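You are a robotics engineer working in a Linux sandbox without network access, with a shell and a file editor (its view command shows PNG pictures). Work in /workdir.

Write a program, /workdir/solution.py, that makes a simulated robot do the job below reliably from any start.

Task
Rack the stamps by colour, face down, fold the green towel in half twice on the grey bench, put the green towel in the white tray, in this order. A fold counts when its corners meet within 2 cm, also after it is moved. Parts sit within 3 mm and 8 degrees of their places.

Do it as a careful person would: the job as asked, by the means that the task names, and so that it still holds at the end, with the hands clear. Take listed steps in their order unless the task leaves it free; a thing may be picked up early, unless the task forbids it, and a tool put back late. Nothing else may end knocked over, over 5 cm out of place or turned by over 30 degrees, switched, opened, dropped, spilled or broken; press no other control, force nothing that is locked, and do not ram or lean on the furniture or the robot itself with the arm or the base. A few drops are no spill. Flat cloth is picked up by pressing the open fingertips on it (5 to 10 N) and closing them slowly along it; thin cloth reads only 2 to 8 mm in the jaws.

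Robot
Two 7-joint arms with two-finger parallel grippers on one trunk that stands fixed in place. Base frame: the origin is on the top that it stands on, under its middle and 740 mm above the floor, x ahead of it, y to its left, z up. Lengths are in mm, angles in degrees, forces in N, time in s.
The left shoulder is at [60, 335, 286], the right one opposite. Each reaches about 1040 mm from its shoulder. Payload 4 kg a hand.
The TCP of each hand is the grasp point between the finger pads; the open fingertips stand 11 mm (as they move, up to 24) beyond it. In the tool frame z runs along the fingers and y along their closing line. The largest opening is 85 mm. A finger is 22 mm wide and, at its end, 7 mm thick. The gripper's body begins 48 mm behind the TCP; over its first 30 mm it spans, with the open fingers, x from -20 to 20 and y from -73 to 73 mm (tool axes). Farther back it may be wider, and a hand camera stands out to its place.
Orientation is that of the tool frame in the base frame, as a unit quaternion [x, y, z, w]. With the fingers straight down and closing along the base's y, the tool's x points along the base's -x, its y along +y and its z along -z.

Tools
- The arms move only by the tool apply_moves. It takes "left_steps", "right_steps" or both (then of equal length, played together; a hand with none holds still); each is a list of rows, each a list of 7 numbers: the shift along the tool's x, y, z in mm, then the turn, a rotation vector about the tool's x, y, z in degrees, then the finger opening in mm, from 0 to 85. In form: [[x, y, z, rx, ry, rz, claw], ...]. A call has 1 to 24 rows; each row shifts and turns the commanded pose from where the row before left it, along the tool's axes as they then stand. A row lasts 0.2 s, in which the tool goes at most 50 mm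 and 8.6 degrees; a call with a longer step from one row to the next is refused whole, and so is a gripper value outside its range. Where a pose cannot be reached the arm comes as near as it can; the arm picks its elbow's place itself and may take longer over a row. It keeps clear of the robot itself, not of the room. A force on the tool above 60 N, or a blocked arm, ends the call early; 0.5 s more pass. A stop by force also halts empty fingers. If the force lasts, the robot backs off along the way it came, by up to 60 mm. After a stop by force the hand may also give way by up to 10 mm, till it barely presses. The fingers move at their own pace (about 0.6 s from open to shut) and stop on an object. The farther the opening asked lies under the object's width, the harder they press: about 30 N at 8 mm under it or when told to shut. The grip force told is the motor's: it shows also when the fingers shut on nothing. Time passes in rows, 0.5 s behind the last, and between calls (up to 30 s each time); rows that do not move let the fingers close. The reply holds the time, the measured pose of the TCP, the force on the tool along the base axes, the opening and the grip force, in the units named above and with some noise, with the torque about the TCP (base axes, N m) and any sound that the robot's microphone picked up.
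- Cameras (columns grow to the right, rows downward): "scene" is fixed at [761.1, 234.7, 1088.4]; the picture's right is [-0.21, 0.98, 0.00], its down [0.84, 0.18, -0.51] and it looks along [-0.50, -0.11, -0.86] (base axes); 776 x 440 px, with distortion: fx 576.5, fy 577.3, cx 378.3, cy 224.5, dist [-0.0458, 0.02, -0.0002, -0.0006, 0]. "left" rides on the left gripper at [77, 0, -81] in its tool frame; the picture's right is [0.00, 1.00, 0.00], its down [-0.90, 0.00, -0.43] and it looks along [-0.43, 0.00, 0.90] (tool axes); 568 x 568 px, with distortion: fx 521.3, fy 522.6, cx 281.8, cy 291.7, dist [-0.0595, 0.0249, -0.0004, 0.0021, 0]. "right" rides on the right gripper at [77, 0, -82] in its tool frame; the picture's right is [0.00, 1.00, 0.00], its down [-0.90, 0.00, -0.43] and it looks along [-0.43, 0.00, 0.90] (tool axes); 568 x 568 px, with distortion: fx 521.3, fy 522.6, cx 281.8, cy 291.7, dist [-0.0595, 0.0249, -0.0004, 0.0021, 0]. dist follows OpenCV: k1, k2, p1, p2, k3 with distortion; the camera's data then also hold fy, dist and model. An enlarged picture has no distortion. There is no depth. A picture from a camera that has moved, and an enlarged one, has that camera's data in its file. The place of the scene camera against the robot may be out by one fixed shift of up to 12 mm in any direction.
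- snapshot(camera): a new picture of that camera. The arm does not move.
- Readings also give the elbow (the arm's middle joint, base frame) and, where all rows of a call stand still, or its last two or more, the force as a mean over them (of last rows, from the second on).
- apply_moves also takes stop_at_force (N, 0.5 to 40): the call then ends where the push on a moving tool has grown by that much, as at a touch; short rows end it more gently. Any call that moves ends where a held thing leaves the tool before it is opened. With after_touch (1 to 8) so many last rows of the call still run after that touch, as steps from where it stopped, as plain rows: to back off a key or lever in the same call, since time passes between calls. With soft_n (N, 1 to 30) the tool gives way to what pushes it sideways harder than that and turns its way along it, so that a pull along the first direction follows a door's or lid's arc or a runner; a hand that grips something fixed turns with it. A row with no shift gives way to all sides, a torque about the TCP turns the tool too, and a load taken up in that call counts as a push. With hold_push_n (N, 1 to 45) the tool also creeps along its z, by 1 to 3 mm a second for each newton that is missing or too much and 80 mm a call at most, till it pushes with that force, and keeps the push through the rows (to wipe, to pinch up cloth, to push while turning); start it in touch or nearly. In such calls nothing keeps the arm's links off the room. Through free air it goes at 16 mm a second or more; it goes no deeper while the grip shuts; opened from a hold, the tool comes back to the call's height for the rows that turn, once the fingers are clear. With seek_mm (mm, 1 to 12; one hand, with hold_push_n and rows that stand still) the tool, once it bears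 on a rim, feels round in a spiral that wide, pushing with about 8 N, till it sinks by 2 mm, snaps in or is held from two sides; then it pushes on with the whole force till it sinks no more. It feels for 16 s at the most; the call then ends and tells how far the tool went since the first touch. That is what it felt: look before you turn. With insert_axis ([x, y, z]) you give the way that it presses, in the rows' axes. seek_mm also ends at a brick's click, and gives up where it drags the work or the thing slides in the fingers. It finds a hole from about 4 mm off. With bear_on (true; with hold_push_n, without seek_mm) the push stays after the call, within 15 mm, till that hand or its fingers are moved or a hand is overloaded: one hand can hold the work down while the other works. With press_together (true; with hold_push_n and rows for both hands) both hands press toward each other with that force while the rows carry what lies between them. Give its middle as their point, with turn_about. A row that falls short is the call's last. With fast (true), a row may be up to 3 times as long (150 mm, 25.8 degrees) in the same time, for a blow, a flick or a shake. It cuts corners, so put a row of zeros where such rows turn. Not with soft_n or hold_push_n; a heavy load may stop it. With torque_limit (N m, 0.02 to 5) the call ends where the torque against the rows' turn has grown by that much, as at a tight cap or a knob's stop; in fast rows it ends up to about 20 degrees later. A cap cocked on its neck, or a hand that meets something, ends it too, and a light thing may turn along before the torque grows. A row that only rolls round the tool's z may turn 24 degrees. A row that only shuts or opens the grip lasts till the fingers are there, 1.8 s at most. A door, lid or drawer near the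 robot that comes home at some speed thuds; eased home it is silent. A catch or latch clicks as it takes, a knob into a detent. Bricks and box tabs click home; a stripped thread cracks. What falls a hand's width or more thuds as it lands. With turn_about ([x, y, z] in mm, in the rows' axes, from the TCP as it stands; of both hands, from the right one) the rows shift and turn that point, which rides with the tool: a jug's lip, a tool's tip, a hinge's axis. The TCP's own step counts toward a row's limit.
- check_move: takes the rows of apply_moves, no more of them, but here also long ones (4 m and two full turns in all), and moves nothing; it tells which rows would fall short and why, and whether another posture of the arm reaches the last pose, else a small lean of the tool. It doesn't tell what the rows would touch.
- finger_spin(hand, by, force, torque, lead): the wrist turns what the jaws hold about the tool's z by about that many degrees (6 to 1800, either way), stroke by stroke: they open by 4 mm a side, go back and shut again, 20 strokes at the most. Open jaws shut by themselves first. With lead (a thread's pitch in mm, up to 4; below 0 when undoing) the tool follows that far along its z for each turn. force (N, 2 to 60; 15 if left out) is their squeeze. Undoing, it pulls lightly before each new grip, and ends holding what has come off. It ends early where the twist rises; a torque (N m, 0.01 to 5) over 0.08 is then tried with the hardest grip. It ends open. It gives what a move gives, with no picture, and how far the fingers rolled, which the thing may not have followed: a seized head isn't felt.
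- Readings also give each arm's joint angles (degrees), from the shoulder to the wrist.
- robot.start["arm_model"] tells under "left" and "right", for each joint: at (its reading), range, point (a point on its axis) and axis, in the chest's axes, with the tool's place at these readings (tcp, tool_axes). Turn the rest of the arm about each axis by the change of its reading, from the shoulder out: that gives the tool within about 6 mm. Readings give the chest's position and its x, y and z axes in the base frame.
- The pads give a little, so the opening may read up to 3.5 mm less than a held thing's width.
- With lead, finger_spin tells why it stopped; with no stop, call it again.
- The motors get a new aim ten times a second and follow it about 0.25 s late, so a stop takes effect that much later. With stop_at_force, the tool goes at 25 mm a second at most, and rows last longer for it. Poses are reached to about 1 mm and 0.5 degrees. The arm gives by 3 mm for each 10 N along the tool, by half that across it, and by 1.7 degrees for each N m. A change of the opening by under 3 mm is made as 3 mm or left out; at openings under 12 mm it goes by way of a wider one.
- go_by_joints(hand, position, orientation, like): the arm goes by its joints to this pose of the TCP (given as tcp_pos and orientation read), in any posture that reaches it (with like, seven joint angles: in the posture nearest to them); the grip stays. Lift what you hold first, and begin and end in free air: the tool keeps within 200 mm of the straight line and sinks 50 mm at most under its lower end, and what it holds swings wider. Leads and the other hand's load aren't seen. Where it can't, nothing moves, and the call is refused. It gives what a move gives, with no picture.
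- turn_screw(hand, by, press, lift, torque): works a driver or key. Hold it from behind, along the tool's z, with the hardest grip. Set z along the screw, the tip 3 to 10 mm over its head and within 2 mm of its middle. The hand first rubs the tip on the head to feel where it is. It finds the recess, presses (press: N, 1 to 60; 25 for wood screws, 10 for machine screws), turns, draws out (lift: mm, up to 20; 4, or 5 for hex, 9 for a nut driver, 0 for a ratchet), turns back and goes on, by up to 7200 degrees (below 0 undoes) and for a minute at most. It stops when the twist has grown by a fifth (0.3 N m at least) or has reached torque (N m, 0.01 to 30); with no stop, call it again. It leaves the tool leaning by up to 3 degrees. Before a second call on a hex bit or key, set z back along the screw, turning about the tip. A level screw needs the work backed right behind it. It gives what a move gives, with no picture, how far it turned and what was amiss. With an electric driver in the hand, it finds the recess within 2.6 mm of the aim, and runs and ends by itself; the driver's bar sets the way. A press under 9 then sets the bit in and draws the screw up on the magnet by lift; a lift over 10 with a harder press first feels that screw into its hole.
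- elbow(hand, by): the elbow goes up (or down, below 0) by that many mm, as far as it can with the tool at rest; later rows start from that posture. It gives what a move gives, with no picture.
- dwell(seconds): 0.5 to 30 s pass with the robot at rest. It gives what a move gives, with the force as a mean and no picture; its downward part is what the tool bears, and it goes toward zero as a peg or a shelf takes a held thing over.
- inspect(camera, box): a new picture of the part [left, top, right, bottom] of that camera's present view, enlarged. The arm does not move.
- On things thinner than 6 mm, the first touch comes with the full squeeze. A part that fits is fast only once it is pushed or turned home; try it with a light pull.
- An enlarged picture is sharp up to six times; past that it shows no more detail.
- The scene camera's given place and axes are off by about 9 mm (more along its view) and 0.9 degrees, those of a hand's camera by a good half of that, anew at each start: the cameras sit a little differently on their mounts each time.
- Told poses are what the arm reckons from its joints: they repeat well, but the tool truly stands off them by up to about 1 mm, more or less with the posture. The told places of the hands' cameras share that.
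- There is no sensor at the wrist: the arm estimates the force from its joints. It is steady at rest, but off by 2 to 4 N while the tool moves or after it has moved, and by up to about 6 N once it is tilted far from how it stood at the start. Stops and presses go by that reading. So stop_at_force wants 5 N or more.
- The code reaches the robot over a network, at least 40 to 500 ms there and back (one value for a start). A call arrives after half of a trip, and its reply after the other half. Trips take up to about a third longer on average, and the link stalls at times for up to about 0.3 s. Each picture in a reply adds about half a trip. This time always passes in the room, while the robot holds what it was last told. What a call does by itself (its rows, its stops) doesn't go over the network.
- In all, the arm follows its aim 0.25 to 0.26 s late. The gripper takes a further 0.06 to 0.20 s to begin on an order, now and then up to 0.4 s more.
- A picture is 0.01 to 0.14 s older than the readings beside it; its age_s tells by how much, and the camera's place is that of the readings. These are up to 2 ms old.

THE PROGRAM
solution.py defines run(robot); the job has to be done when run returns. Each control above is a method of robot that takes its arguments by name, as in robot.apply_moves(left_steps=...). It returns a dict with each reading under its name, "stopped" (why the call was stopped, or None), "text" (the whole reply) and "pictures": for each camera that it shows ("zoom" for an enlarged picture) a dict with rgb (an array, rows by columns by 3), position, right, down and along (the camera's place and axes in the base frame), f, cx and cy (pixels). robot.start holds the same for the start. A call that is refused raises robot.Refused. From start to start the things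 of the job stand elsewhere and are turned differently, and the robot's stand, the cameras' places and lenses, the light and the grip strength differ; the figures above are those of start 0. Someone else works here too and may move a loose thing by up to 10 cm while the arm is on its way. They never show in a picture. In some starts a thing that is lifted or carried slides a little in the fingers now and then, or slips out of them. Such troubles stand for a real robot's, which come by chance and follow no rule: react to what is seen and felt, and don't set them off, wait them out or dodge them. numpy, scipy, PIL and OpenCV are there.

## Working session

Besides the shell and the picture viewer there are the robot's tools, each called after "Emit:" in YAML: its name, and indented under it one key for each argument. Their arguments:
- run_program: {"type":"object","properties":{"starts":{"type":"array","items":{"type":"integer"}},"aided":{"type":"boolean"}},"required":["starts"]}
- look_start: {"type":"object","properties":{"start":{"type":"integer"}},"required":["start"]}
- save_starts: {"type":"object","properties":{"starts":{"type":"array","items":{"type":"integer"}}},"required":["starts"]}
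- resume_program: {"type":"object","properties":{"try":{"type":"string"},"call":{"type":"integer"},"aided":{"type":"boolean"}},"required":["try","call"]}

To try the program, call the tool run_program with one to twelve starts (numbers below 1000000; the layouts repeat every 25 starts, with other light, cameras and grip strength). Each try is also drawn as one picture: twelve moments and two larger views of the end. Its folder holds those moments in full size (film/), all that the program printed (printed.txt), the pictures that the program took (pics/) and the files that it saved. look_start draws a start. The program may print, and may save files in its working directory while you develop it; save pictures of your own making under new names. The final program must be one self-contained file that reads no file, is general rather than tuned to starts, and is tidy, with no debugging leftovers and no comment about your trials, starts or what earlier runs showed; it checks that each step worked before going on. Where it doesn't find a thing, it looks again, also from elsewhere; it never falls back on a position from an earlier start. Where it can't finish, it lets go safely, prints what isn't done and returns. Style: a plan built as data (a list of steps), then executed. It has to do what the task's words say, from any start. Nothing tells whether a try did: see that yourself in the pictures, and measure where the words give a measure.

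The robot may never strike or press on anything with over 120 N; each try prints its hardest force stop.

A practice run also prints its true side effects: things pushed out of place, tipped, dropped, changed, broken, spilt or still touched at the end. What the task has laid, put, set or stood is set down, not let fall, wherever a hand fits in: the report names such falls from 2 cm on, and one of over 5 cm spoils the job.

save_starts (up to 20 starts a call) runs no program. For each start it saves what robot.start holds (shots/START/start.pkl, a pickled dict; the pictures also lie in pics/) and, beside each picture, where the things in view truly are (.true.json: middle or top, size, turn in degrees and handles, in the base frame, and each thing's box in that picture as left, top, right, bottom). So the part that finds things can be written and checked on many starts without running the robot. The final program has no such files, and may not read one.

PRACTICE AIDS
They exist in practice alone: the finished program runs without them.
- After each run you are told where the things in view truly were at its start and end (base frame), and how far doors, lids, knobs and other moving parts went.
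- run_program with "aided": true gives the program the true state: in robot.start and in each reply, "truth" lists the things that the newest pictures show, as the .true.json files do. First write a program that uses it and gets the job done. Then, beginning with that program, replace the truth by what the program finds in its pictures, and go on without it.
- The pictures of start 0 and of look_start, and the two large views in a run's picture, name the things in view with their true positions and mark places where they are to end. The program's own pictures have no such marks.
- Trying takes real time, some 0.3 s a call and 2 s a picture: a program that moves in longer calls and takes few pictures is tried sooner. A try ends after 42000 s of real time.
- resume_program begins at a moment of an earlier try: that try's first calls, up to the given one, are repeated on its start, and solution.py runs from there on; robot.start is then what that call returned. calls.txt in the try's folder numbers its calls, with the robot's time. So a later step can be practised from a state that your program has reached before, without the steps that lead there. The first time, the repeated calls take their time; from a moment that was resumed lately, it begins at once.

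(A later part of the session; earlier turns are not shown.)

View /workdir/view/a.png

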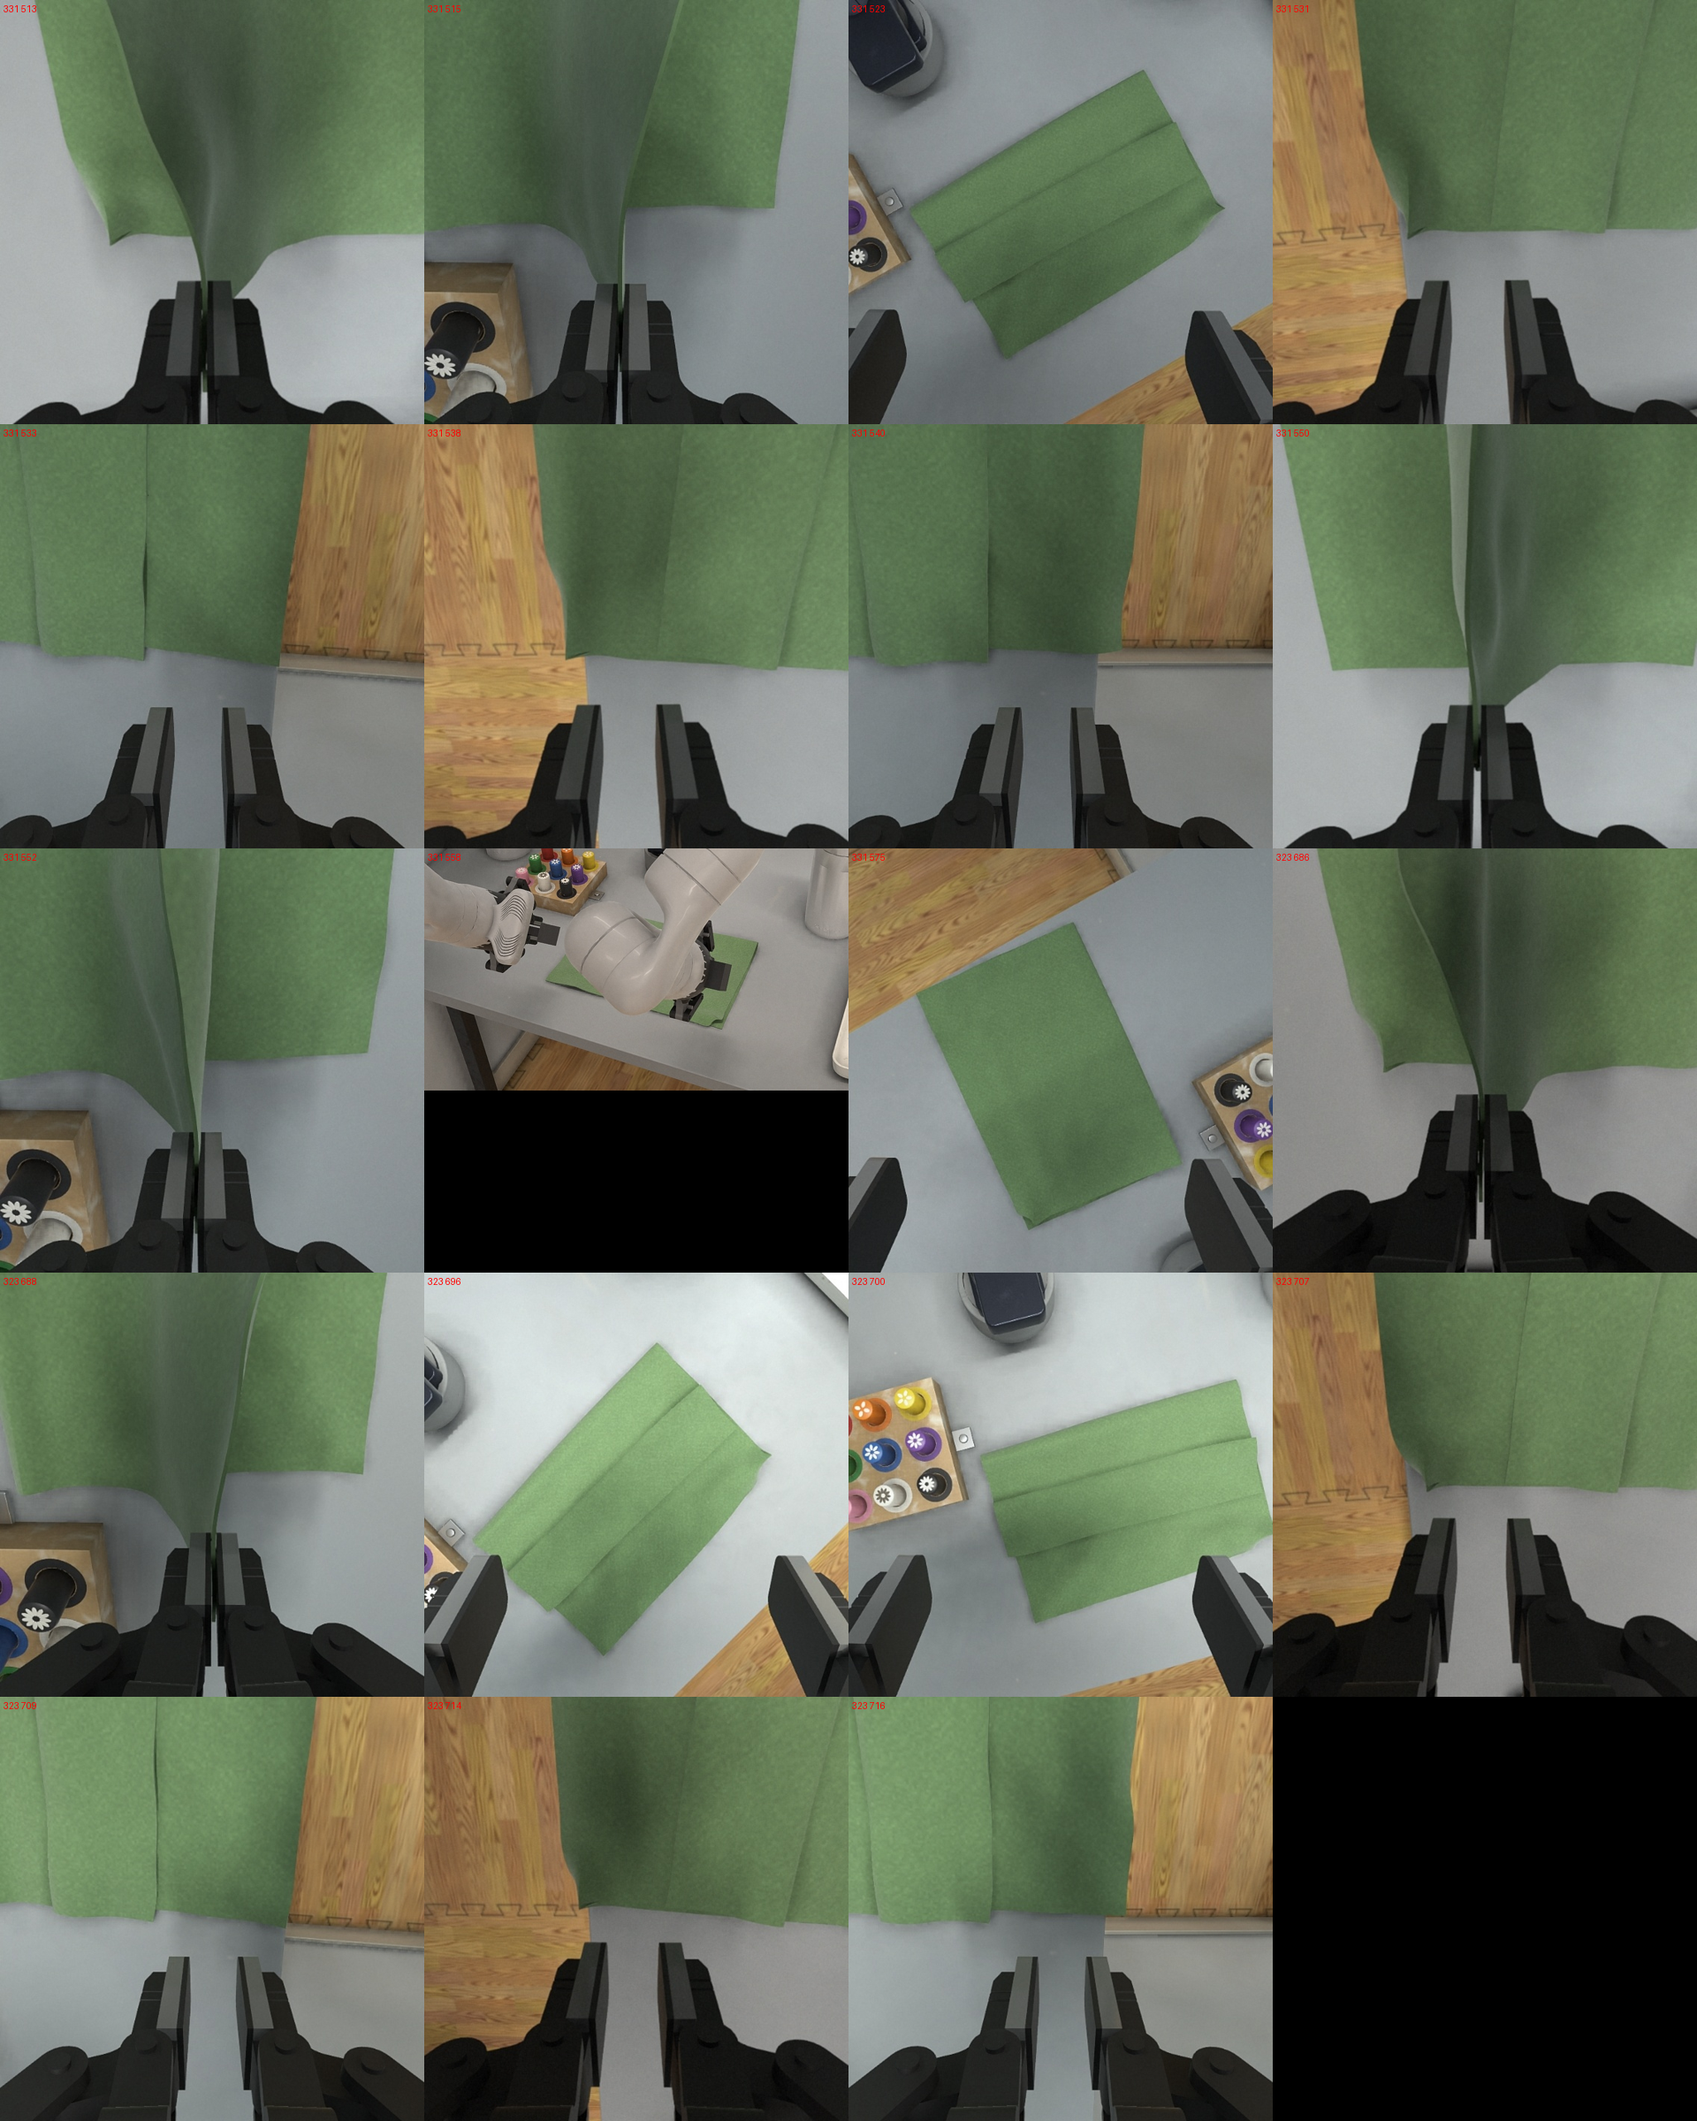

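```bash
cd /workdir && ls runs/070_start338/pics | head -50 | tr '\n' ' '; sed -n 1,60p src/10_vision.py; sed -n 1,30p src/20_stampvision.py | grep -n "seen_grid" -A8; cat raw.py
```

```text
000_left.json 000_left.png 000_right.json 000_right.png 000_scene.json 000_scene.png 006_left.json 006_left.png 010_left.json 010_left.png 013_left.json 013_left.png 017_left.json 017_left.png 022_left.json 022_left.png 026_left.json 026_left.png 030_left.json 030_left.png 036_left.json 036_left.png 040_left.json 040_left.png 044_left.json 044_left.png 048_left.json 048_left.png 052_left.json 052_left.png 056_left.json 056_left.png 061_left.json 061_left.png 065_left.json 065_left.png 069_left.json 069_left.png 073_left.json 073_left.png 077_left.json 077_left.png 081_left.json 081_left.png 085_left.json 085_left.png 092_left.json 092_left.png 098_left.json 098_left.png # ---------------------------------------------------------------- pictures

class View:
    """A picture with its camera, corrected by that camera's mounting error."""

    def __init__(self, picture, mount=None, fingers=None):
        self.picture, self.fingers = picture, fingers
        self.rgb = np.asarray(picture["rgb"], np.float32)
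        self.focal = np.array([picture["f"], picture.get("fy", picture["f"])], float)
        self.middle = np.array([picture["cx"], picture["cy"]], float) - 0.5
        self.lens = np.array(picture.get("dist", np.zeros(5)), float)
        self.remount(np.zeros(6) if mount is None else mount)

    def remount(self, mount):
        """mount: the camera's shift (mm) and turn (degrees) in its own axes."""
        told = np.array([self.picture[k] for k in ("right", "down", "along")], float).T
        self.origin = np.array(self.picture["position"], float) + told @ mount[:3]
        self.axes = told @ Rotation.from_rotvec(mount[3:6], degrees=True).as_matrix()

    def pixels(self, points):
        local = (np.asarray(points, float) - self.origin) @ self.axes
        depth = np.maximum(local[..., 2], 1e-3)
        x, y = np.clip(local[..., 0] / depth, -2, 2), np.clip(local[..., 1] / depth, -2, 2)
        k1, k2, p1, p2, k3 = self.lens
        r2 = x * x + y * y
        gain = 1 + r2 * (k1 + r2 * (k2 + r2 * k3))
        bent = [x * gain + 2 * p1 * x * y + p2 * (r2 + 2 * x * x),
                y * gain + p1 * (r2 + 2 * y * y) + 2 * p2 * x * y]
        return np.stack(bent, -1) * self.focal + self.middle

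    def shows(self, points, margin=0):
        at = self.pixels(points)
        size = np.array(self.rgb.shape[1::-1])
        return np.all((at >= margin) & (at <= size - 1 - margin), -1)

    def sees(self, points):
        """Whether points lie in the picture, and not behind the fingers of the camera's own hand."""
        if self.fingers is None:
            return self.shows(points, 2)
        pose, opening = self.fingers
        axes = pose.rotation.as_matrix()
        eye, rays = (self.origin - pose.position) @ axes, (points - self.origin) @ axes
        passing = eye + rays * ((tip_reach(opening) - eye[2]) / np.maximum(rays[..., 2:], 1e-3))
        behind, aside = 15 - passing[..., 0], np.abs(passing[..., 1]) - opening / 2
        return self.shows(points, 2) & ~((behind > 0) & (aside > -3) & (aside < 12 + behind))

    def sample(self, points, image=None):
        """The values of the picture (or of an image like it) at a grid of points."""
        at = self.pixels(points).astype(np.float32)
        return cv2.remap(self.rgb if image is None else image, at[..., 0], at[..., 1],
                         cv2.INTER_LINEAR, borderMode=cv2.BORDER_REPLICATE)


class Grid:
    """A level raster over the bench; rows run along x, columns along y."""

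    def __init__(self, low, high, z, cell):
        self.low, self.cell = np.array(low[:2], float), cell
        x, y = np.meshgrid(np.arange(low[0], high[0], cell), np.arange(low[1], high[1], cell), indexing="ij")
        self.points = np.stack([x, y, np.full_like(x, z)], -1).astype(float)
25:def seen_grid(view, z, cell):
26-    """A raster at height z over as much of the bench as the picture shows."""
27-    coarse = Grid(BENCH_LOW, BENCH_HIGH + 20, z, 10).points
28-    seen = coarse[view.shows(coarse)]
29-    return Grid(seen.min(0), seen.max(0) + 10, z, cell)
30-
# raw.py cols size 062/209:n,n-m ... (negative n = counted from the end): tiles a final build's own pictures
import sys,glob,os
from PIL import Image,ImageDraw
a=sys.argv; c,s=int(a[1]),int(a[2]); ims=[]
for spec in a[3:]:
    r,ns=spec.split(':'); fs=sorted(glob.glob(f"/workdir/runs/{r.replace('/','_start')}/pics/*.png"),key=lambda f:int(os.path.basename(f).split('_')[0])); fs=[f for f in fs if 'scene' not in f]
    num=lambda f:int(os.path.basename(f).split('_')[0])
    for n in ns.split(','):
        if n[0]=='e': lo,hi=(n[1:].split('-')*2)[:2]; sel=fs[len(fs)-int(lo):len(fs)-int(hi)+1]
        else: lo,hi=(n.split('-')*2)[:2]; sel=[f for f in fs if int(lo)<=num(f)<=int(hi)]
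        for f in sel: im=Image.open(f).convert('RGB'); im.thumbnail((s,s)); ImageDraw.Draw(im).text((4,4),f'{r[-3:]} {os.path.basename(f)[:-4]}',fill=(255,0,0)); ims.append(im)
M=Image.new('RGB',(c*s,s*((len(ims)+c-1)//c)))
for k,i in enumerate(ims): M.paste(i,((k%c)*s,(k//c)*s))
M.save('/workdir/view/a.png')
```

```bash
cd /workdir && ls && wc -l src/*
```

```text
__pycache__
_state.py
cache
cyc.py
dbg.py
drag.py
drag2.py
e1.py
e10.py
e2.py
e3.py
e4.py
e5.py
e6.py
e7.py
e8.py
e9.py
ed.py
exp.py
exp2.py
explib.py
explib2.py
final.py
first.py
hems.py
k1.py
k2.py
k3.py
keep.py
kin.py
kites.py
late.sh
layers.py
lc.sh
lg.sh
load.py
lv.sh
mk.sh
mont.py
once.py
pics
pics.py
pics2.py
pinches.py
raw.py
resume.py
runs
shots
show.sh
sl.sh
slips.py
solution.py
spr.py
src
src_good1
src_good10
src_good2
src_good3
src_good4
src_good5
src_good6
src_good7
src_good8
src_good9
src_old1
src_old2
src_old3
src_old4
start0
t1.py
t_a.py
t_aim.py
t_bl.py
t_chi.py
t_die.py
t_die2.py
t_dump.py
t_err.py
t_face.py
t_fl.py
t_heaps.py
t_hh.py
t_hh2.py
t_ins.py
t_line.py
t_ov.py
t_rel.py
t_slid.py
t_sq.py
t_st.py
t_tips.py
t_top.py
t_top2.py
t_top3.py
t_tr.py
t_tr2.py
tails.py
tri.py
up4.py
view
x1.py
x2.py
zooms.py
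   60 src/00_head.py
  302 src/05_motion.py
   96 src/10_vision.py
  150 src/20_stampvision.py
  326 src/30_stamps.py
  134 src/40_towelvision.py
  619 src/50_towel.py
   58 src/90_plan.py
 1745 total
```

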